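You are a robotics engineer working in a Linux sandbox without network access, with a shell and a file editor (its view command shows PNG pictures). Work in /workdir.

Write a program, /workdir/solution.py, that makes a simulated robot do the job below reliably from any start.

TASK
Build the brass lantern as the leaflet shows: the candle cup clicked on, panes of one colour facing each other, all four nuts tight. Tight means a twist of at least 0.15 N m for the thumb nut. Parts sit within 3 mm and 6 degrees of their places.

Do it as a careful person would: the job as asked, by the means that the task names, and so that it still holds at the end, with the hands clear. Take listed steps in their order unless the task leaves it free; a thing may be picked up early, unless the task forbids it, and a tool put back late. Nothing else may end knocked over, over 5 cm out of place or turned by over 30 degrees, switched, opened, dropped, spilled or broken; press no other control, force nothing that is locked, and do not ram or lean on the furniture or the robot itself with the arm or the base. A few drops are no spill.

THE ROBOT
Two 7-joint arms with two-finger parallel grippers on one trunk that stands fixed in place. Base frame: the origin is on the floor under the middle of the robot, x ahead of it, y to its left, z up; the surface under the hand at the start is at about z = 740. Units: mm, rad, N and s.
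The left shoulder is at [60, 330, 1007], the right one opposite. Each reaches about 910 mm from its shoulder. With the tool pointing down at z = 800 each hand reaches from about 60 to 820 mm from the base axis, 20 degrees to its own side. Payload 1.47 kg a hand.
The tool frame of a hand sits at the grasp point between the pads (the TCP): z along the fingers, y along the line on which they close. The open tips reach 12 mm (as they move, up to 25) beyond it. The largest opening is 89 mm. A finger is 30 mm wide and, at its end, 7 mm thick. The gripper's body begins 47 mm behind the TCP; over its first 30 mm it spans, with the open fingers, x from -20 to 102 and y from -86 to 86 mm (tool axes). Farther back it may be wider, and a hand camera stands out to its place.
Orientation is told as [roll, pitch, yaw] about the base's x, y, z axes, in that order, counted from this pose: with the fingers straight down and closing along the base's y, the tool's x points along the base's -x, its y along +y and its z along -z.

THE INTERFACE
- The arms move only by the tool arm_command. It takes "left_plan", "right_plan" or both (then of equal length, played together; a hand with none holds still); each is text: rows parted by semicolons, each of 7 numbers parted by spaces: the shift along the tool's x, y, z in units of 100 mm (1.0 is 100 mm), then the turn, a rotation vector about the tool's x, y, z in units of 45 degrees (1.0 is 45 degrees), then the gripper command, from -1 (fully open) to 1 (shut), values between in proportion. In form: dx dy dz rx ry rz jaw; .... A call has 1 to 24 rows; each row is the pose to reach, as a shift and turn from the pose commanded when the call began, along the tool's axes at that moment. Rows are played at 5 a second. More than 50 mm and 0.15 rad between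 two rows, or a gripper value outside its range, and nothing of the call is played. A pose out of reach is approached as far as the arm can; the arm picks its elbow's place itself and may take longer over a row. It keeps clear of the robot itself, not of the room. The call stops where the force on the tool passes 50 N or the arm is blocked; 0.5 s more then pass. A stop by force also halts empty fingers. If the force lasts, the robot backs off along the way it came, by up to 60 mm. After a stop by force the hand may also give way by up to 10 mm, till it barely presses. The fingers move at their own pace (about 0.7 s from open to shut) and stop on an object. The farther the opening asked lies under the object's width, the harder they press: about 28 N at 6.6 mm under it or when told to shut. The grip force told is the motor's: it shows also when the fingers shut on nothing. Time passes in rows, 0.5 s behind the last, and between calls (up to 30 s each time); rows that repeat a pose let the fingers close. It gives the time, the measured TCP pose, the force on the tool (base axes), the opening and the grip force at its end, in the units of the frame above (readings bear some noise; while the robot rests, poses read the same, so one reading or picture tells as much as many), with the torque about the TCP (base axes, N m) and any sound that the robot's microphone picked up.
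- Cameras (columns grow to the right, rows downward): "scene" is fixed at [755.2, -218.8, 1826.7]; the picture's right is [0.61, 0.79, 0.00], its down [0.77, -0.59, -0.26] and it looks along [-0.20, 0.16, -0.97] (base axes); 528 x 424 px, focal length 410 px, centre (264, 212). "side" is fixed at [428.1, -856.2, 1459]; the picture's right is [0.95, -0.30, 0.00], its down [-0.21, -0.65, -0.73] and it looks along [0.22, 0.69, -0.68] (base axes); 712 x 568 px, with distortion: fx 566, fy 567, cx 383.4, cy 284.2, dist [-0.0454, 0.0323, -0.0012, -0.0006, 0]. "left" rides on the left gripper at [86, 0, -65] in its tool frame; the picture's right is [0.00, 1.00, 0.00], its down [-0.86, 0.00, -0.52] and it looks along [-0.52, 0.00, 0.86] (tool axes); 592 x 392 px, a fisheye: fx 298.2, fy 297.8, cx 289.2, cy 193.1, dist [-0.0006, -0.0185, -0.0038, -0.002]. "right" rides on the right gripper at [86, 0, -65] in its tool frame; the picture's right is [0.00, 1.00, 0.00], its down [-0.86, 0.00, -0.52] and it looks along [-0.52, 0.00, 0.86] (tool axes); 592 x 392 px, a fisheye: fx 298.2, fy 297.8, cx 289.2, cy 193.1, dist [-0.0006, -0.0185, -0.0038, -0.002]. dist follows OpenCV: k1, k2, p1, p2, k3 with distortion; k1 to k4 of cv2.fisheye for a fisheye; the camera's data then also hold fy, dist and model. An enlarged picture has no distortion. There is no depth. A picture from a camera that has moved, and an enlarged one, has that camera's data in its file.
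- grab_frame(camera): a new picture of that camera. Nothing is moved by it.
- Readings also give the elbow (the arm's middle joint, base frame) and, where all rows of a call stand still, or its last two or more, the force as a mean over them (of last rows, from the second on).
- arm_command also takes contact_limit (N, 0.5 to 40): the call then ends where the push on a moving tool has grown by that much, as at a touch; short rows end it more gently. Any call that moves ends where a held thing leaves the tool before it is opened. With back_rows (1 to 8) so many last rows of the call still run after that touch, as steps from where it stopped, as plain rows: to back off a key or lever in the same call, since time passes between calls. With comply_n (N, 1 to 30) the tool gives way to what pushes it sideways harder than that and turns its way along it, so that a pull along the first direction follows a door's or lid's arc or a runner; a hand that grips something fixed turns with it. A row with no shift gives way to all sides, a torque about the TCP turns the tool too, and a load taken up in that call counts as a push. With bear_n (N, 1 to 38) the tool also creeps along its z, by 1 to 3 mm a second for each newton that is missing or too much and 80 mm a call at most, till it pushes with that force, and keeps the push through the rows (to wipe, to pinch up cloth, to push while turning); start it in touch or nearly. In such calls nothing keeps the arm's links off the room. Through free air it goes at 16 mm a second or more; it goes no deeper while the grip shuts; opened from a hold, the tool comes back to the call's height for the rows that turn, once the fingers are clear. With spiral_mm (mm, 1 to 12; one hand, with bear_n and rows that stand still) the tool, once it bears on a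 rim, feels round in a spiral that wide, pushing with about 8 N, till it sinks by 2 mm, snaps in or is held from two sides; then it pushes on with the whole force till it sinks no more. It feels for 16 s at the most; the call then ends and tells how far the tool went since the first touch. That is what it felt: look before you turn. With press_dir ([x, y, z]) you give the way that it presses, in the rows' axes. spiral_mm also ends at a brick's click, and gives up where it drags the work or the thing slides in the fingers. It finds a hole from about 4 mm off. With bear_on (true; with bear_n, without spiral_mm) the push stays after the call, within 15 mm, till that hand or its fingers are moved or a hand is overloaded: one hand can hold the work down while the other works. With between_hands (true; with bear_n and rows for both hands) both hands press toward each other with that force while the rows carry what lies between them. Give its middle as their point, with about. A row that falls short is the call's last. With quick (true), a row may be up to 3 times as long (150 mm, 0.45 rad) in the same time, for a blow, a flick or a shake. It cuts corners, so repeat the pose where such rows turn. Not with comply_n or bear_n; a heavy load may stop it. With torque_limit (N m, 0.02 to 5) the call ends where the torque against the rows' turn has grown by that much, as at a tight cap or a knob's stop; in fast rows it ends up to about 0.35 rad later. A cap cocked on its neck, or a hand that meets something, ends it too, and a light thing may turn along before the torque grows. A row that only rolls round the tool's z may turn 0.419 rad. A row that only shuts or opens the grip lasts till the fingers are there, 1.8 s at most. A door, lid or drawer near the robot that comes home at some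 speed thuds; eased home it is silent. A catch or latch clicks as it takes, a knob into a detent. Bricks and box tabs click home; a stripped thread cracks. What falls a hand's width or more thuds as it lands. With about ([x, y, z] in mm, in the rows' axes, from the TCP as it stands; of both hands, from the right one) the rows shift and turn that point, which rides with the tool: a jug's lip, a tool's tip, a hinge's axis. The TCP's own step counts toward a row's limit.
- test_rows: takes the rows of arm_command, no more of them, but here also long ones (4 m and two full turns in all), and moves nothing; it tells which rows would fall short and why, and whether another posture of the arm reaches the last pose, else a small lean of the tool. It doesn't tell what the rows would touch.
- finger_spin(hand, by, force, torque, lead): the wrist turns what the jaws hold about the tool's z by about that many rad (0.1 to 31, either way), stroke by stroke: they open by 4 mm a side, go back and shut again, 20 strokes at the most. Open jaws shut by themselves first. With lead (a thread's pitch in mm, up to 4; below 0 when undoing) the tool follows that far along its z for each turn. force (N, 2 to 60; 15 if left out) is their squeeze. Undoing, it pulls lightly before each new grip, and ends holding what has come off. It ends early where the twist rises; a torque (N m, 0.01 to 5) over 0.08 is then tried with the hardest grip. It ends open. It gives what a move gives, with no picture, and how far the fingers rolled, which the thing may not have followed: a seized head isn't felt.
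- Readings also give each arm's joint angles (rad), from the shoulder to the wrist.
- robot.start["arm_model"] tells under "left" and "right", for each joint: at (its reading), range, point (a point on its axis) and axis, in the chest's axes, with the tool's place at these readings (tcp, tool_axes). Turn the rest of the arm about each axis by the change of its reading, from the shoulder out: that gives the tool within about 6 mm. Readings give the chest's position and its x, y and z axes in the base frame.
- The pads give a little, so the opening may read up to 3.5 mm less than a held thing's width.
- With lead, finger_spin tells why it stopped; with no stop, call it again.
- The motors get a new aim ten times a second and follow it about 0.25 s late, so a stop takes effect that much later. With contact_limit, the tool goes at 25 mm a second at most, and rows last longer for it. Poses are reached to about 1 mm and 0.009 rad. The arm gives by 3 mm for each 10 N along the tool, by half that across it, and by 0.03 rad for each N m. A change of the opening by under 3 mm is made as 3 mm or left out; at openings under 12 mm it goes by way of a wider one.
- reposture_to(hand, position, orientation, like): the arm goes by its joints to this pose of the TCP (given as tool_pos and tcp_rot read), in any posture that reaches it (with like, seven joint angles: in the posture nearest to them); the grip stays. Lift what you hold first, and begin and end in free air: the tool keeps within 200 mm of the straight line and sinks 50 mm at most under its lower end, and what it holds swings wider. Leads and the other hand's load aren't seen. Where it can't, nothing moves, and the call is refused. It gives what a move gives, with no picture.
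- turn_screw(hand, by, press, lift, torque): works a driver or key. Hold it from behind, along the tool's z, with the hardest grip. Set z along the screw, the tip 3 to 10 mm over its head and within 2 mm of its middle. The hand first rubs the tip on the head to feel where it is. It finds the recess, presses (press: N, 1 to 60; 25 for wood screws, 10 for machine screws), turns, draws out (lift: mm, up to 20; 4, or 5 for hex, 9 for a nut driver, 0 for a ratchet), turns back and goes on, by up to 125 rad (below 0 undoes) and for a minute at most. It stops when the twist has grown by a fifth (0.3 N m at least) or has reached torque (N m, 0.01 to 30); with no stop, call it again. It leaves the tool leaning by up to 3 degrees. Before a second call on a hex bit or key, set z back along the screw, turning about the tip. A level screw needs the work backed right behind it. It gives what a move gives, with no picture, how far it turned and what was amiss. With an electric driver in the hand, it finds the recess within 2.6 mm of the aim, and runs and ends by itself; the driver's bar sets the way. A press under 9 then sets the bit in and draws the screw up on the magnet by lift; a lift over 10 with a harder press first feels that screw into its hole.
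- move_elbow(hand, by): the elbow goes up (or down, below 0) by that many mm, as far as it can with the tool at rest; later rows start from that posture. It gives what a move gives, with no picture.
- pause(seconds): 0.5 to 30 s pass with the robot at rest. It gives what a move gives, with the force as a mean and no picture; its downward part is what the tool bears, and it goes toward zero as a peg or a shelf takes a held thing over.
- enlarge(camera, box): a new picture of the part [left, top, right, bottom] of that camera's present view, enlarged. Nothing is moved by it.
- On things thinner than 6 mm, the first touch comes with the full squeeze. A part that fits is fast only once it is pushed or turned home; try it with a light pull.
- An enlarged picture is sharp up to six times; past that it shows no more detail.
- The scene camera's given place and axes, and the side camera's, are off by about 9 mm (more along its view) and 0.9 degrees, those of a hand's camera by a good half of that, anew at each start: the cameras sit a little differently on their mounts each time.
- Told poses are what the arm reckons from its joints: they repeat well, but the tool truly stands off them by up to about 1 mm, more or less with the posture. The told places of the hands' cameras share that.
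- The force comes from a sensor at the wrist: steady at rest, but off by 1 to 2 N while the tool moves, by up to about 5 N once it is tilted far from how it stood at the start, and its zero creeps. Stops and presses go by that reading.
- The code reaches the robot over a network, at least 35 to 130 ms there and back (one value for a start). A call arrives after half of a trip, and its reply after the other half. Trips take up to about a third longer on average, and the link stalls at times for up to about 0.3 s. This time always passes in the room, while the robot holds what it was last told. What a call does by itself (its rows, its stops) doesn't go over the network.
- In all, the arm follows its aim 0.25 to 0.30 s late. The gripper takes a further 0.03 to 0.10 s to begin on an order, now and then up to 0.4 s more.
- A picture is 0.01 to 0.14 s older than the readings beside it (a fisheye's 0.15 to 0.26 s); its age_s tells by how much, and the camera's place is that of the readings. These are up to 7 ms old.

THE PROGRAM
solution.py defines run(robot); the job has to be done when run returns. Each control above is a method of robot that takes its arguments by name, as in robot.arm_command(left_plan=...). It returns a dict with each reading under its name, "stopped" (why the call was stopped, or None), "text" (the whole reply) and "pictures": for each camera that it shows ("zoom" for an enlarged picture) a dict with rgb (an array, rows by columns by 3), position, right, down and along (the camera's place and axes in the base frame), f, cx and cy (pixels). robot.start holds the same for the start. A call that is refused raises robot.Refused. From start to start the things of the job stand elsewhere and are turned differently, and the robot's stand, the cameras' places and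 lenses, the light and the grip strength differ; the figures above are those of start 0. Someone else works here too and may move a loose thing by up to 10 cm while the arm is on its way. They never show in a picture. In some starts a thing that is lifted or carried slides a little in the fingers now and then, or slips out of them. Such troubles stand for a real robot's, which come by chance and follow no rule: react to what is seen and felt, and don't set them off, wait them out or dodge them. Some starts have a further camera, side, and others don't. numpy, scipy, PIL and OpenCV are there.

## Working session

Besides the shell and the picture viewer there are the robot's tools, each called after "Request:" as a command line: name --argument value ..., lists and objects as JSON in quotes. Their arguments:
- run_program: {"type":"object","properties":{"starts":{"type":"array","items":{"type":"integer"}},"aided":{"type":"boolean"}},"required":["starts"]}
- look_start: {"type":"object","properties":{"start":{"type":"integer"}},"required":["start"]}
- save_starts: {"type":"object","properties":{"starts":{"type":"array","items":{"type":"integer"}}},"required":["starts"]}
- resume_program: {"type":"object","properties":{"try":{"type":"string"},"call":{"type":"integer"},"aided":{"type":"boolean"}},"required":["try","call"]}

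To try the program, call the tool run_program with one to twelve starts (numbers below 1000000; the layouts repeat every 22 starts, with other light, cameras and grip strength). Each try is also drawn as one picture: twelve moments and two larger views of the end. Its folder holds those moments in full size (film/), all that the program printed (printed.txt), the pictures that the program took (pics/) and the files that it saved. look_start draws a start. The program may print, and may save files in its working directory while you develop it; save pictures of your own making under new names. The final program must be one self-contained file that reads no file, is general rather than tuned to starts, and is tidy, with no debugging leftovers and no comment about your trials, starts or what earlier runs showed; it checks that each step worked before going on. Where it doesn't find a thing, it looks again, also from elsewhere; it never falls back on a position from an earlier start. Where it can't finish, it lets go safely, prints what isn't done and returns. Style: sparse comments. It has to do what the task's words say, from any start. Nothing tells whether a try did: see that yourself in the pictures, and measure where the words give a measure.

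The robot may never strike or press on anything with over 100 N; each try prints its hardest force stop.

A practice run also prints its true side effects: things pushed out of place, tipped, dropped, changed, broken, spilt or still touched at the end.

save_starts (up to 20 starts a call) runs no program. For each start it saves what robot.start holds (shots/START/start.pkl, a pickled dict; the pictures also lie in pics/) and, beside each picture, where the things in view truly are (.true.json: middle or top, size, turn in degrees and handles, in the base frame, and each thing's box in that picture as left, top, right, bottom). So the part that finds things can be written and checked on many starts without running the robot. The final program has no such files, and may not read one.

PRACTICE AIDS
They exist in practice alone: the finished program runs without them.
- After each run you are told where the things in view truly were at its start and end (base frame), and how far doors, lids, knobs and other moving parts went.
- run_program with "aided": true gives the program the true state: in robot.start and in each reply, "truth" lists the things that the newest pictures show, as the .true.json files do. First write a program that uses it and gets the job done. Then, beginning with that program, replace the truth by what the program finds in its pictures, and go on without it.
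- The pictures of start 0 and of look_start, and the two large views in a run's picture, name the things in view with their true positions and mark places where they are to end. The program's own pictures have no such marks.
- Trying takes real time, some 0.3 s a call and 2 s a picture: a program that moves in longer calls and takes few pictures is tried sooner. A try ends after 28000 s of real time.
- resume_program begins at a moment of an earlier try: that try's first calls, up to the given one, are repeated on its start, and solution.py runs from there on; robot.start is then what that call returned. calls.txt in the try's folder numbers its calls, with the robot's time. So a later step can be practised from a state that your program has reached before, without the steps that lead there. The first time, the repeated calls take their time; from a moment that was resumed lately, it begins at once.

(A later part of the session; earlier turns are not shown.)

```bash
cd /workdir; wc -l src/*.py; cat src/a_base.py src/b_shape.py src/c_parts.py
```

```text
    83 src/a_base.py
    82 src/b_shape.py
   138 src/c_parts.py
   216 src/d_fit.py
   239 src/e_hand.py
   328 src/f_find.py
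   225 src/g_plan.py
   942 src/h_job.py
  2253 total
"""Builds the brass lantern: cup, candle, posts, pierced panels, panes, roof, thumb nuts."""
from collections import namedtuple
from contextlib import suppress
from copy import copy
from functools import lru_cache
from itertools import islice, product, takewhile

import cv2
import numpy as np
from numpy.linalg import inv, norm
from scipy.ndimage import gaussian_filter, map_coordinates, maximum_filter1d
from scipy.optimize import least_squares
from scipy.spatial import ConvexHull, cKDTree
from scipy.spatial.distance import cdist
from scipy.spatial.transform import Rotation

TABLE = 740.0
BOARD = 749.0
X, Y, Z = np.eye(3)
DEG = np.pi / 180
RANDOM = np.random.default_rng(0)


# ---------------------------------------------------------------- geometry

def rot(vector):
    return Rotation.from_rotvec(vector).as_matrix()


def rotvec(R):
    return Rotation.from_matrix(R[:3, :3]).as_rotvec()


def frame(p=(0, 0, 0), R=np.eye(3)):
    T = np.eye(4)
    T[:3, :3], T[:3, 3] = R, p
    return T


def rigid(T):
    u, _, vt = np.linalg.svd(T[:3, :3])
    return frame(T[:3, 3], u @ vt)


def shift(x=0.0, y=0.0, z=0.0):
    return frame((x, y, z))


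def turn(axis, angle):
    return frame(R=rot(axis * angle))


def apply(T, points):
    return np.asarray(points, float) @ T[:3, :3].T + T[:3, 3]


def unit(v):
    return v / (norm(v, axis=-1, keepdims=True) + 1e-12)


def dot(a, b):
    return (a * b).sum(-1)


def wrap(angle, period=2 * np.pi):
    return (angle + period / 2) % period - period / 2


def heading(v):
    return np.arctan2(v[1], v[0])


def upright(T, height=0.0):
    """The pose without its tilt, taken out about the point at that height."""
    return frame(apply(T, height * Z) - height * Z) @ turn(Z, heading(T[:3, 0]))


def between(a, b):
    """The shortest rotation vector that takes direction a to direction b."""
    axis = np.cross(a, b)
    return unit(axis) * np.arctan2(norm(axis), a @ b)


# ---------------------------------------------------------------- shapes

class Shape:
    """Convex solids for hiding and clearance, and points on edges for fitting to pictures."""

    def __init__(self, spacing=1.5):
        self.spacing = spacing
        self.solids, self.rows = [], []

    def line(self, a, b, left, right=None, smooth=False):
        a, b = np.asarray(a, float), np.asarray(b, float)
        count = int(norm(b - a) / self.spacing + 0.8)
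        for t in (np.arange(count) + 0.5) / count:
            self.rows.append([*(a + (b - a) * t), *unit(b - a), *left, *(left if right is None else right), smooth])

    def loop(self, points, normal):
        for a, b in zip(points, np.roll(points, -1, 0)):
            self.line(a, b, normal)

    def stack(self, levels, edges=True):
        """A solid through a pile of polygons, each counter-clockwise seen from the next."""
        levels = np.asarray(levels, float)
        axis = unit(np.cross(levels[0, 1] - levels[0, 0], levels[0, 2] - levels[0, 1]))
        along = np.roll(levels, -1, 1) - levels
        faces = unit(np.cross(along[:-1], levels[1:] - levels[:-1]))
        count = levels.shape[1]
        for low, high, sides in zip(levels, levels[1:], faces):
            if (high[0] - low[0]) @ axis > 0.01:
                step = max(1, count // 16)
                normals = np.vstack([sides[::step], -axis, axis])
                corners = np.vstack([low[::step], high[::step]])
                self.solids.append((normals, (np.vstack([low, high]) @ normals.T).max(0), corners))
        if edges:
            caps = np.concatenate([np.tile(-axis, (1, count, 1)), faces, np.tile(axis, (1, count, 1))])
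            for i, level in enumerate(levels):
                for j in range(count):
                    under, over = caps[i, j], caps[i + 1, j]
                    self.line(level[j], level[j] + along[i, j], under, over, under @ over > 0.9)
                    if i < len(faces):
                        beside = faces[i, j - 1]
                        self.line(level[j], levels[i + 1, j], beside, over, beside @ over > 0.8)
        return self

    def lathe(self, profile, sides=32, at=(0, 0), edges=True):
        return self.stack([polygon(r, z, sides, at) for r, z in profile], edges)

    def box(self, low, high, edges=False):
        (a, b, c), (d, e, f) = np.minimum(low, high), np.maximum(low, high)
        return self.stack([[(a, b, z), (d, b, z), (d, e, z), (a, e, z)] for z in (c, f)], edges)

    def done(self):
        rows = np.array(self.rows, float).reshape(-1, 13)
        self.points, self.tangents, self.left, self.right = (rows[:, i:i + 3] for i in (0, 3, 6, 9))
        self.smooth = rows[:, 12] > 0
        self.corners = np.vstack([solid[2] for solid in self.solids])
        halves = np.vstack([(c + np.roll(c, k, 0)) / 2 for _, _, c in self.solids for k in (1, len(c) // 2)])
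        self.hull = np.vstack([self.corners, halves, self.points[::4]])
        self.middle = (self.corners.min(0) + self.corners.max(0)) / 2
        self.radius = norm(self.corners - self.middle, axis=1).max()
        return self

    def hides(self, eye, points):
        hidden = np.zeros(len(points), bool)
        for normals, offsets, _ in self.solids:
            gap = offsets - 0.15 - normals @ eye
            rate = (points - eye) @ normals.T
            with np.errstate(divide="ignore", invalid="ignore"):
                t = gap / rate
            enter = np.where(rate < 0, t, 0).max(1)
            hidden |= np.maximum(enter, 0) < np.minimum(np.where(rate > 0, t, 1).min(1), 1)
        return hidden

    def distance(self, points):
        return np.min([(points @ normals.T - offsets).max(1) for normals, offsets, _ in self.solids], 0)


def polygon(r, z, sides=32, at=(0, 0)):
    angles = (np.arange(sides) + 0.5) * 2 * np.pi / sides
    r = r / np.cos(np.pi / sides) if sides == 4 else r
    return np.c_[at[0] + r * np.cos(angles), at[1] + r * np.sin(angles), np.full(sides, z)]


RODS = np.array([(50, 50), (50, -50), (-50, 50), (-50, -50)], float)
RING, PEGS = (-85, 72), list(product((5, 75), (67, 133)))
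HOLDERS = [(x, y) for x in (-99, -33, 33, 99) for y in (-60, 60)]
FLOOR_Z, POST_TOP_Z, ROOF_TOP_Z, ROD_TOP_Z = 24.0, 134.0, 137.0, 152.0


def foot_shape():
    shape = Shape(2).lathe([(69.9, 3.2), (69.9, 9.2)], 4).lathe([(68.1, 12.1), (63, FLOOR_Z)], 4)
    shape.box((-60, -60, 0), (60, 60, 12))
    for at in RODS:
        shape.lathe([(3, FLOOR_Z), (3, 131.8)], 4, at).lathe([(3, 131.8), (3, 150.4), (2, ROD_TOP_Z)], 16, at)
    return shape.lathe([(4, FLOOR_Z), (4, 31.8), (2.8, 33)], 16).done()


def cup_shape():
    shape = Shape().lathe([(19, 0), (19, 10)]).lathe([(13.5, 10), (13.5, 27)])
    shape.loop(polygon(11.9, 27), Z)
    return shape.done()


def post_shape():
    shape = Shape().lathe([(9, 0), (9, 110)], 4, edges=False)
    for quarter in range(4):
        R = rot(Z * quarter * np.pi / 2)
        shape.line(R @ [9, 9, 0], R @ [9, 9, 110], R @ X, R @ Y)
        for side in (1, -1):
            shape.line(R @ [9, 2 * side, 5], R @ [9, 2 * side, 105], R @ X)
        for z, out in ((0, -Z), (110, Z)):
            shape.line(R @ [5.5, -3.75, z], R @ [5.5, 3.75, z], out)
            shape.line(R @ [4.45, -4.45, z], R @ [4.45, 4.45, z], out)
            for side in (1, -1):
                mouth = R @ [9, 3.75 * side, z]
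                shape.line(mouth, R @ [9, 9 * side, z], R @ X, out)
                shape.line(mouth, R @ [9, 2 * side, z] - 5 * out, R @ X)
                shape.line(mouth, R @ [5.5, 3.75 * side, z], out)
    return shape.done()


def sheet_shape(height, pierced):
    outline = [(-42.5, 0), (42.5, 0), (44, 5), (44, height - 5),
               (42.5, height), (-42.5, height), (-44, height - 5), (-44, 5)]
    shape = Shape(2).stack([[(x, y, z) for x, z in outline] for y in (1.5, -1.5)])
    for x in np.arange(-28, 29, 14) if pierced else ():
        for y in (1.5, -1.5):
            shape.loop(np.array([(x - 4.5, y, 18), (x, y, 8), (x + 4.5, y, 18), (x, y, 28)]), unit(y * Y))
    return shape.done()


def roof_shape():
    shape = Shape(2).lathe([(64, 0), (64, 3)], 4)
    for at in RODS:
        shape.loop(polygon(4, 3, 16, at), Z)
    shape.lathe([(34, 3), (33.5, 20), (30, 30), (23, 38), (11, 45)], 16, edges=False)
    return shape.lathe([(12, 45), (12, 67.3), (6, 72), (0.5, 74)]).done()


def nut_shape():
    shape = Shape().lathe([(7.4, 0), (7.4, 12)]).lathe([(12.4, 12), (12.4, 24)]).lathe([(11, 24), (1, 33)])
    shape.loop(polygon(3.8, 0, 16), -Z)
    return shape.done()


def board_shape():
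    shape = Shape(3).box((-125, -160, 0), (125, 160, 9), edges=True).lathe([(14.5, 9), (14.5, 22)], 16, RING)
    shape.loop(polygon(11, 22, 16, RING), Z)
    for at in PEGS:
        shape.lathe([(3, 9), (3, 45)], 4, at, edges=False)
    return shape.done()


def rack_shape():
    shape = Shape(4).box((-125, -125, 0), (125, 125, 9), edges=True)
    for x, y in HOLDERS:
        shape.box((x - 6, y - 49, 9), (x + 6, y + 49, 23), edges=True)
    return shape.done()


SHAPES = {
    "foot": foot_shape(), "cup": cup_shape(), "post": post_shape(), "roof": roof_shape(),
    "candle": Shape().lathe([(8.5, 0), (10.5, 2), (10.5, 58), (8.5, 60)]).done(),
    "panel": sheet_shape(36, True), "pane": sheet_shape(72, False),
    "nut": nut_shape(), "board": board_shape(), "rack": rack_shape(),
    "wick": Shape(0.3).lathe([(0.8, 60.5), (0.8, 66)], 8).done(),
    "thread": Shape(0.5).lathe([(3, ROOF_TOP_Z), (3, 150.4), (2, ROD_TOP_Z)], 16).done(),
}


def merged(items):
    """One shape out of several (shape, pose) pairs."""
    whole = Shape()
    whole.rows = np.vstack([np.c_[apply(T, s.points), np.hstack([v @ T[:3, :3].T for v in (s.tangents, s.left, s.right)]),
                                  s.smooth] for s, T in items])
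    for shape, T in items:
        for normals, offsets, corners in shape.solids:
            turned = normals @ T[:3, :3].T
            whole.solids.append((turned, offsets + turned @ T[:3, 3], apply(T, corners)))
    return whole.done()


def tip_depth(opening):
    """How far the fingertips reach beyond the TCP."""
    return np.sqrt(55 ** 2 - (opening / 2 - 9) ** 2) - 29.9


@lru_cache(maxsize=None)
def gripper_shape(opening):
    shape, tip, y = Shape(), tip_depth(opening), opening / 2
    for side in (1, -1):
        shape.box((-15, side * y, tip - 38), (15, side * (y + 7), tip))
        shape.box((-9, side * y, tip - 38), (9, side * (y + 13), tip - 9))
        link = [(y + 1, tip - 37), (y + 16, tip - 38), (51 + 0.8 * y, tip - 60 - 0.4 * y),
                (51 + 0.8 * y, tip - 74 - 0.3 * y), (45, -92), (min(y + 1, 22), -47)]
        shape.stack([[(x, side * v, z) for v, z in link[::-side]] for x in (-16, 16)], edges=False)
    shape.stack([[(-x, -51, z), (x, -51, z), (x, 51, z), (-x, 51, z)] for x, z in ((38, -155), (24, -47))], edges=False)
    shape.lathe([(95, -300), (95, -215), (48, -190), (48, -155)], 8, edges=False)
    for half, outline in ((15, [(72, -78), (97, -64), (108, -88), (88, -102)]),
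                          (6, [(32, -114), (78, -86), (84, -96), (32, -128)])):
        shape.stack([[(x, v, z) for x, z in outline] for v in (-half, half)], edges=False)
    return shape.box((-56, -16, -160), (-25, 16, -82)).done()


@lru_cache(maxsize=None)
def finger_shape(opening):
    """What of the gripper can hide things from its own camera."""
    shape = Shape()
    shape.solids = gripper_shape(opening).solids[:7]
    return shape.done()


def finger_outline():
    """The edges of the wide open fingers that their camera sees against the room."""
    shape, y = Shape(0.7).box((-1, -1, -1), (1, 1, 1)), 44.42
    for side in (1, -1):
        for line in (((15, y + 6.9, 2), (15, y + 6.9, 8)), ((15, y + 2, 9.7), (15, y + 5.5, 9.7)),
                     ((-10, y, 10.5), (10, y, 10.5)), ((-15.1, y, -20), (-15.1, y, 7))):
            shape.line(*np.array(line) * [1, side, 1], X)
    shape.done().radius = 50
    return shape
```

```bash
cd /workdir; cat src/d_fit.py src/e_hand.py
```

```text
# ---------------------------------------------------------------- pictures

LENS_TILT = 31.2 * DEG
LENS = frame((86, 0, -65), np.array([[0, 1, 0], [-np.cos(LENS_TILT), 0, -np.sin(LENS_TILT)],
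                                     [-np.sin(LENS_TILT), 0, np.cos(LENS_TILT)]]).T)


def told_pose(picture):
    return rigid(frame(picture["position"], np.array([picture["right"], picture["down"], picture["along"]]).T))


class View:
    """A hand camera's picture; lens is the camera's told pose on the tool, mount its true one relative to that."""

    def __init__(self, picture, lens, mount, opening=89.0, table=None):
        self.rgb = np.ascontiguousarray(picture["rgb"])
        self.focal = np.array([picture["f"], picture.get("fy", picture["f"])])
        self.centre = np.array([picture["cx"], picture["cy"]]) - 0.5
        self.dist = picture["dist"] if picture.get("model") == "fisheye" else None
        self.told = told_pose(picture)
        self.tool, self.pose = self.told @ inv(lens), self.told @ mount
        self.table, self.fingers = table, [(finger_shape(round(opening)), self.tool)]
        self.maps = {}

    @property
    def eye(self):
        return self.pose[:3, 3]

    def bend(self, angle):
        return 1 + angle ** 2 * np.polyval(self.dist[::-1], angle ** 2)

    def project(self, points):
        v = (points - self.eye) @ self.pose[:3, :3]
        if self.dist is None:
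            return v[..., :2] / np.maximum(v[..., 2:], 1e-3) * self.focal + self.centre
        r = np.hypot(v[..., :1], v[..., 1:2]) + 1e-9
        angle = np.minimum(np.arctan2(r, v[..., 2:]), 1.4)
        return v[..., :2] / r * angle * self.bend(angle) * self.focal + self.centre

    def rays(self, pixels):
        """Directions in the camera's axes."""
        x = (pixels - self.centre) / self.focal
        if self.dist is None:
            return unit(np.c_[x, np.ones(len(x))])
        angle = r = norm(x, axis=1, keepdims=True)
        for _ in range(10):
            angle = r / self.bend(angle)
        return np.c_[unit(x) * np.sin(angle), np.cos(angle)]

    def inside(self, pixels, margin=3):
        within = ((pixels > margin) & (pixels < np.array(self.rgb.shape[1::-1]) - 1 - margin)).all(-1)
        return within if self.dist is None else within & (norm(pixels - self.centre, axis=-1) < 0.97 * self.focal[0])

    def silhouette(self, shape, pose):
        mask = np.zeros(self.rgb.shape[:2], np.uint8)
        for _, _, corners in shape.solids:
            cv2.fillConvexPoly(mask, cv2.convexHull(self.project(apply(pose, corners)).round().astype(np.int32)), 1)
        return cv2.dilate(mask, np.ones((5, 5), np.uint8)) > 0

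    def image(self, level):
        if level not in self.maps:
            self.maps[level] = (cv2.pyrDown(self.image(level - 1)) if level
                                else cv2.GaussianBlur(self.rgb.astype(np.float32), (0, 0), 0.7))
        return self.maps[level]

    def grain(self, level):
        """Edge direction per pixel, as a doubled angle whose length saturates with contrast."""
        if ("grain", level) not in self.maps:
            gx, gy = (cv2.Sobel(self.image(level), cv2.CV_32F, *d, scale=1 / 8) for d in ((1, 0), (0, 1)))
            xx, xy, yy = (gx * gx).sum(2), (gx * gy).sum(2), (gy * gy).sum(2)
            field = np.dstack([xx - yy, 2 * xy]) / (xx + yy + 60)[..., None]
            self.maps["grain", level] = cv2.GaussianBlur(field, (0, 0), 0.6)
        return self.maps["grain", level]

    def ignoring(self, shape, pose):
        """A copy of the view in which the shape's edges count for nothing."""
        view, pixels = copy(self), Edges(self, shape, pose, most=5000).pixels
        view.maps = {("grain", level): self.grain(level).copy() for level in range(5)}
        for level, pixel in product(range(5), pixels):
            cv2.circle(view.maps["grain", level], (pixel / 2 ** level).round().astype(int), 1 + (level == 0), 0, -1)
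        return view


def lookup(image, pixels):
    flat = pixels.astype(np.float32).reshape(len(pixels), -1, 2)
    values = cv2.remap(image, flat, None, cv2.INTER_LINEAR, borderMode=cv2.BORDER_REPLICATE)
    return values.reshape(pixels.shape[:-1] + image.shape[2:])


class Edges:
    """The edge points of a shape that a view shows, and how they move when the shape does."""

    def __init__(self, view, shape, pose, others=(), most=400):
        self.view = view
        eye = apply(inv(pose), view.eye)
        sight = eye - shape.points
        left, right = (sight * shape.left).sum(1) > 0, (sight * shape.right).sum(1) > 0
        index = np.flatnonzero(np.where(shape.smooth, left ^ right, left | right))
        points = apply(pose, shape.points[index])
        pixels = view.project(points)
        step = view.project(points + 0.1 * shape.tangents[index] @ pose[:3, :3].T) - pixels
        keep = np.flatnonzero(view.inside(pixels))
        length = np.cumsum(norm(step[keep], axis=1))
        if len(keep):
            stride = max(length[-1] / most, np.percentile(np.diff(length, prepend=0), 80))
            keep = keep[np.diff(length // stride, prepend=-1) > 0]
        keep = keep[~shape.hides(eye, shape.points[index[keep]])]
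        self.whole = len(keep)
        ray = apply(pose, shape.middle) - view.eye
        for other, where in [*view.fingers, *others]:
            offset = apply(where, other.middle) - view.eye
            if len(keep) and norm(np.cross(offset, unit(ray))) < other.radius + shape.radius:
                back = inv(where)
                keep = keep[~other.hides(apply(back, view.eye), apply(back, points[keep]))]
        self.index, self.points, self.pixels = index[keep], points[keep], pixels[keep]
        self.along = unit(step[keep])
        self.across = self.along[:, ::-1] * [1, -1]
        self.rate = np.stack([view.project(self.points + 0.1 * a) - self.pixels for a in (X, Y, Z)], 2) / 0.1
        self.scale = np.median(norm(self.rate, axis=(1, 2))) / 2 ** 0.5 if len(keep) else 1.0

    def motion(self, pivot):
        """Pixel shift per step along, and per turn about, the axes of the pivot frame."""
        swing = np.cross((self.points - pivot[:3, 3])[:, None], self.rate)
        return np.concatenate([self.rate @ pivot[:3, :3], swing @ pivot[:3, :3]], 2)

    def level(self, blur):
        return int(np.clip(np.round(np.log2(blur * self.scale)), 0, 4))

    def agreement(self, blur, pixels=None):
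        level = self.level(blur)
        field = lookup(self.view.grain(level), (self.pixels[None] if pixels is None else pixels) / 2 ** level)
        nx, ny = self.across.T
        return field[..., 0] * (nx * nx - ny * ny) + field[..., 1] * (2 * nx * ny)

    def offsets(self, reach):
        """Signed pixel distances to the likeliest edge across each point, and a trust in each."""
        level = self.level(reach / 4)
        size = 2 ** level
        reach = max(reach * self.scale / size, 1.5)
        steps = np.arange(-np.ceil(reach) - 2, np.ceil(reach) + 2.1, 0.5)
        grid = (self.pixels[:, None, None] / size + steps[:, None, None] * self.across[:, None, None]
                + np.array([-1.5, 0, 1.5])[:, None] * self.along[:, None, None])
        profile = lookup(self.view.image(level), grid).mean(2)
        slope = norm(profile[:, 2:] - profile[:, :-2], axis=2)
        before, middle, after = slope[:, :-2], slope[:, 1:-1], slope[:, 2:]
        steps = steps[2:-2]
        trust = middle ** 2 / (middle ** 2 + 36) * ((middle >= before) & (middle > after))
        merit = trust * middle ** 0.25 * np.exp(-(steps / reach) ** 2)
        best = np.arange(len(merit)), merit.argmax(1)
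        fine = 0.25 * (after[best] - before[best]) / np.maximum(2 * middle[best] - before[best] - after[best], 1e-6)
        return (steps[best[1]] + np.clip(fine, -0.5, 0.5)) * size, trust[best]


class Fit:
    """Fits a shape's pose to views. spread: the prior's deviations along and about the pivot's axes."""

    def __init__(self, shape, pose, views, others, spread, pivot=None):
        self.shape, self.views, self.others = shape, views, others
        self.spread = np.array(spread, float) * [1, 1, 1, DEG, DEG, DEG]
        self.pivot = frame(apply(pose, shape.middle)) if pivot is None else pivot
        self.first, self.step = pose, np.zeros(6)
        self.score = 0.0

    @property
    def pose(self):
        return self.pivot @ frame(self.step[:3], rot(self.step[3:])) @ inv(self.pivot) @ self.first

    def edges(self, most):
        found = [Edges(view, self.shape, self.pose, self.others, most) for view in self.views]
        pivot = self.pivot @ shift(*self.step[:3])
        return [(e, e.motion(pivot)) for e in found if len(e.index) > 5]

    def search(self, blur, count=1200):
        """Random search over the prior's range, narrowing round the best few."""
        edges = self.edges(160)
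        if not edges:
            return self
        width = np.minimum(2.5 * self.spread, 1e3)
        fine = np.minimum(self.spread, blur * np.r_[1, 1, 1, [1.5 / self.shape.radius] * 3])
        tries = RANDOM.uniform(-1, 1, (count, 6)) * width - self.step
        tries[0] = 0
        for blur, width in ((blur, fine), (blur / 2, fine / 2), (blur / 3, fine / 4), (blur / 4, fine)):
            score = sum(e.agreement(blur, e.pixels + (m @ tries.T).transpose(2, 0, 1)).sum(1) for e, m in edges)
            score /= sum(len(e.index) for e, _ in edges)
            score -= 0.003 * (((self.step + tries) / (self.spread + 1e-9)) ** 2).sum(1)
            best = tries[np.argsort(-score)[:12]]
            tries = np.vstack([best, np.repeat(best, 24, 0) + RANDOM.normal(size=(288, 6)) * width])
        self.step, self.score = self.step + best[0], score.max()
        return self

    def refine(self, reaches=(1.5, 1.0, 0.6, 0.4)):
        for reach in reaches:
            rows, misses, trusts = [], [], []
            for e, motion in self.edges(500):
                offset, trust = e.offsets(reach)
                noise = 0.4 + 0.25 * reach * e.scale
                rows.append((e.across[:, :, None] * motion).sum(1) * self.spread / noise)
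                misses.append(offset / noise)
                trusts.append(trust)
            if not rows:
                self.score = 0.0
                return self
            rows, misses, trusts = np.vstack(rows), np.concatenate(misses), np.concatenate(trusts)
            now, change = self.step / (self.spread + 1e-12), np.zeros(6)
            for _ in range(6):
                weight = 0.25 * trusts / (1 + (misses - rows @ change) ** 2 / 2) ** 2
                normal = rows.T @ (rows * weight[:, None]) + np.eye(6)
                change = np.linalg.solve(normal, rows.T @ (weight * misses) - now)
            self.step = self.step + change * self.spread
            self.doubt = np.sqrt(np.diag(inv(normal))) * self.spread
        edges = [e for e, _ in self.edges(500)]
        enough = max(sum(len(e.index) for e in edges), 0.4 * sum(e.whole for e in edges), 30)
        self.score = sum(e.agreement(0.3).sum() for e in edges) / enough
        return self


# ---------------------------------------------------------------- hands

DOWN = np.diag([1.0, -1.0, -1.0])
WIDEST = 88.9
SHORT = "it fell short"


def tool_pose(p, swing, lean=(0, 0, 0)):
    """Fingers down and the camera towards the heading swing, then leant by a level rotation vector."""
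    return frame(p, rot(lean) @ rot(Z * swing) @ DOWN)


def swing_and_lean(T, near):
    lean = between(-Z, T[:3, 2])
    return near + wrap(heading(rot(-lean) @ T[:3, 0]) - near), lean


class Mishap(Exception):
    """Something that a new look and another try may put right; part is a thing whose place is in doubt."""

    def __init__(self, text, part=None):
        super().__init__(text)
        self.part = part


class NoWay(Mishap):
    """No grasp takes the part from where it is to where it is wanted."""


class Hand:
    def __init__(self, robot, name, readings):
        self.robot, self.name, self.readings = robot, name, readings
        self.side = 1 if name == "left" else -1
        self.shoulder = np.array(readings["chest position"]) + robot.start["arm_model"][name]["point"][0]
        self.camera = robot.start["pictures"][name]
        self.lenses = [inv(self.pose) @ told_pose(self.camera)]
        self.mount, self.table = np.eye(4), None
        self.width, self.load, self.grasp, self.tare = WIDEST, None, None, 0.0
        self.aim, self.drift, self.role = self.pose, 1.0, "working"

    def call(self, control, **arguments):
        reply = getattr(self.robot, control)(**arguments)
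        self.readings.update(reply)
        return reply

    def read(self, what):
        return np.array(self.readings[f"{self.name}_{what}"], float)

    @property
    def pose(self):
        R = Rotation.from_euler("xyz", self.read("tcp_rot")).as_matrix() @ np.diag([-1.0, 1, -1])
        return frame(self.read("tool_pos"), R)

    @property
    def opening(self):
        return float(self.read("opening"))

    @property
    def lens(self):
        return rigid(np.mean(self.lenses, 0))

    @property
    def in_hand(self):
        return inv(self.grasp.pose)

    def wound(self, outward):
        """Whether a joint is on its way to its stop, or would be if the arm reached outward."""
        base, lean, upper, _, forearm, bend, _ = self.read("joint angles")
        return max(abs(base) - 0.4, abs(upper) - 0.4, abs(forearm)) > 1.8 or bend < -0.3 or (
            outward and lean < 0 and abs(upper) > 0.45)

    def bearing(self, T):
        return heading(T[:3, 3] - self.shoulder)

    def posture(self, T):
        """With the elbow up: the reach to spare in mm, the wrist's bend and roll, and the forearm's twist."""
        z = T[..., :3, 2]
        forearm = flange = T[..., :3, 3] - 247 * z - self.shoulder
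        for _ in range(3):
            out = unit(forearm - dot(forearm, z)[..., None] * z)
            wrist = flange - 76 * out
            reach, way = norm(wrist, axis=-1, keepdims=True), unit(wrist)
            drop = np.arccos(np.minimum((351 ** 2 + reach ** 2 - 298 ** 2) / (702 * reach), 1)) + 12.75 * DEG
            forearm = np.cos(drop) * way - np.sin(drop) * unit(Z - way * way[..., 2:])
        roll = np.arctan2(dot(out, T[..., :3, 1]), dot(out, T[..., :3, 0]))
        bend = dot(forearm, z)
        twist = dot(unit(z - bend[..., None] * forearm), unit(forearm * forearm[..., 2:] - Z))
        return 649 - reach[..., 0], np.arccos(np.clip(bend, -1, 1)), roll, np.arccos(np.clip(twist, -1, 1))

    def strain(self, T):
        """How awkward a pose is; infinite if the arm can't take it."""
        spare, bend, roll, twist = self.posture(T)
        lean = np.arccos(np.clip(-T[..., 2, 2], -1, 1))
        cost = (lean ** 2 + 0.3 * (np.maximum(40 - spare, 0) / 30) ** 2 + 2 * np.maximum(0.45 - bend, 0)
                + 0.02 * roll ** 2 + 0.3 * np.maximum(abs(roll) - 2, 0) + 0.5 * np.maximum(twist - 1.1, 0))
        possible = (spare > 5) & (abs(roll) < 2.55) & (abs(bend - 1.2) < 1) & (twist < 1.6) & (lean < 1.4)
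        return np.where(possible, cost, np.inf)

    def within_reach(self, T):
        for _ in range(40):
            if self.posture(T)[0] > 8:
                break
            T = frame(5 * unit((self.shoulder - T[:3, 3]) * [1, 1, 0])) @ T
        return T

    def path(self, goals, stride, sweep, start=None):
        """Poses through the goals; the wrist never rolls across its end stop."""
        last = self.aim if start is None else start
        _, _, _, _, forearm, _, wrist = self.read("joint angles")
        roll = self.posture(last)[2] if start is not None or abs(forearm) > 1.2 else self.side * wrist
        swing, lean = swing_and_lean(last, self.bearing(last) + roll)
        poses = []
        for goal in goals:
            to_swing, to_lean = swing_and_lean(goal, self.bearing(goal) + self.posture(goal)[2])
            way = goal[:3, 3] - last[:3, 3]
            count = int(1.25 * max(norm(way) / stride, (abs(to_swing - swing) + norm(to_lean - lean)) / sweep)) + 1
            for t in np.arange(1, count + 1) / count:
                t -= 0.25 * np.sin(2 * np.pi * t) / (2 * np.pi)
                poses.append(tool_pose(last[:3, 3] + way * t, swing + (to_swing - swing) * t, lean + (to_lean - lean) * t))
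            last, swing, lean = goal, to_swing, to_lean
        return poses

    def rows(self, poses):
        steps = [inv(self.aim) @ T for T in poses]
        jaw = np.clip(1 - 2 * self.width / WIDEST, -1, 1)
        text = ";".join(" ".join(f"{v:.5f}" for v in (*s[:3, 3] / 100, *rotvec(s) / (np.pi / 4), jaw)) for s in steps)
        return {self.name + "_plan": text}

    def play(self, poses, **options):
        stopped = self.call("arm_command", **self.rows(poses), **options)["stopped"]
        miss = inv(poses[-1]) @ self.pose
        if not stopped and norm(miss[:3, 3]) + 100 * norm(rotvec(miss)) > 8 + norm(self.read("force")):
            stopped = SHORT
        self.aim, self.drift = (self.pose, 1.0) if stopped else (poses[-1], self.drift)
        return stopped

    def settle(self):
        """Rows count from the commanded pose, which is never told; at rest in free air the measured one shows it."""
        miss = inv(self.aim) @ self.pose
        self.aim = self.aim @ frame(self.drift * miss[:3, 3], rot(self.drift * rotvec(miss)))
        self.drift = max(self.drift / (1 + self.drift), 0.25)

    def move(self, *goals, stride=45, sweep=0.14, still=1, **options):
        """Goes through the goals; tells why it was stopped, if it was."""
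        poses = self.path(goals, stride, sweep)
        poses += poses[-1:] * still
        for part in np.array_split(np.array(poses), -(-len(poses) // 24)):
            stopped = self.play(part, **options)
            if stopped:
                return stopped
        if still:
            self.settle()
        return None

    def grip(self, width):
        self.width = width
        self.play([self.aim])
        return self.opening

    def act(self, control, **arguments):
        """A control that moves this hand by itself."""
        reply = self.call(control, hand=self.name, **arguments)
        self.aim, self.drift = self.pose, 1.0
        return reply

    def unwind(self):
        """Takes up the plainest posture, high over the hand's own side of the table."""
        for bearing in (0.25, 0.6):
            position = self.shoulder + rot(Z * self.side * bearing) @ (560, 0, 45)
            with suppress(self.robot.Refused):
                return self.act("reposture_to", position=position.tolist(), like=[-bearing, 0.3, 0, 2.2, 0, 1.4, 0],
                                orientation=[0, 0, wrap(self.side * bearing + np.pi)])["stopped"]
        return None

    def outlook(self, T):
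        """The view from a tool pose, for its geometry only."""
        right, down, along, position = (T @ LENS)[:3].T
        return View(dict(self.camera, position=position, right=right, down=down, along=along), LENS, self.mount)

    def picture(self, points=None, margin=8):
        """The camera's whole view, or an enlarged one of the given points."""
        if points is None:
            picture = self.call("grab_frame", camera=self.name)["pictures"][self.name]
        else:
            pixels = self.outlook(self.pose).project(np.asarray(points))
            size = np.array(self.camera["rgb"].shape[1::-1])
            low, high = np.clip(pixels.min(0) - margin, 0, size - 60), np.clip(pixels.max(0) + margin, 60, size)
            grow = np.maximum(60 - (high - low), 0) / 2
            box = [int(v) for v in (*np.maximum(low - grow, 0), *np.minimum(high + grow, size))]
            picture = self.call("enlarge", camera=self.name, box=box)["pictures"]["zoom"]
        self.lenses.append(inv(self.pose) @ told_pose(picture))
        return View(picture, self.lens, self.mount, self.opening, self.table)


def calibrate(views, lens):
    """The camera's mount, from the open fingers' outline and from features that the views have in common."""
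    mean = copy(views[0])
    mean.rgb = np.mean([view.rgb for view in views], 0).astype(np.uint8)
    mean.pose, mean.fingers, mean.maps = lens, [], {}
    fingers = Fit(finger_outline(), np.eye(4), [mean], [], (6, 5, 7, 0.6, 0.6, 0.6), frame()).search(5, 4000).search(2).refine()
    seen, told = (inv(lens) @ fingers.pose)[:3, 3], inv(lens)[:3, 3]

    sift = cv2.SIFT_create(contrastThreshold=0.02, enable_precise_upscale=True)
    features, pairs = [], []
    for view in views:
        keys, looks = sift.detectAndCompute(cv2.cvtColor(view.rgb, cv2.COLOR_RGB2GRAY), None)
        features.append((np.array([key.pt for key in keys]), looks))
    for i, (pixels, looks) in enumerate(features):
        for j, (pixels2, looks2) in enumerate(features[:i]):
            matches = [(a.queryIdx, a.trainIdx) for a, b in cv2.BFMatcher().knnMatch(looks, looks2, k=2)
                       if a.distance < 0.8 * b.distance]
            a, b = np.array(matches, int).reshape(-1, 2).T
            moved = norm(pixels[a] - pixels2[b], axis=1) > 4
            pairs.append((i, j, views[i].rays(pixels[a[moved]]), views[j].rays(pixels2[b[moved]])))

    def misses(x):
        poses = [view.told @ frame(x[:3] + d[:3], rot(x[3:6] + d[3:])) for view, d in zip(views, x[6:].reshape(-1, 6))]
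        out = []
        for i, j, a, b in pairs:
            a, b, base = a @ poses[i][:3, :3].T, b @ poses[j][:3, :3].T, poses[j][:3, 3] - poses[i][:3, 3]
            one, two = np.cross(base, a), np.cross(base, b)
            out.append(300 * (one * b).sum(1) / np.sqrt((one ** 2 + two ** 2).sum(1)))
        return np.concatenate(out)

    def cost(x, noise):
        miss = misses(x) / noise
        held = (x[:3] + rot(x[3:6]) @ seen - told) / 0.2 * (fingers.score > 0.6)
        return np.r_[np.sign(miss) * np.sqrt(np.log1p(miss ** 2)), x / prior, held]

    prior = np.r_[5, 5, 5, 0.01, 0.01, 0.01, np.tile([0.5, 0.5, 0.5, 0.001, 0.001, 0.001], len(views))]
    x = np.zeros(len(prior))
    for noise in (5, 1.5, 0.6):
        x = least_squares(cost, x, x_scale=prior, args=(noise,), max_nfev=15).x
    mount = frame(x[:3], rot(x[3:6]))
    mean.pose = lens @ mount
    fingers = Fit(finger_outline(), np.eye(4), [mean], [], (1, 1, 1, 0.05, 0.05, 0.05), frame()).search(1).refine()
    return inv(lens) @ inv(fingers.pose) @ lens @ mount if fingers.score > 0.6 else mount
```

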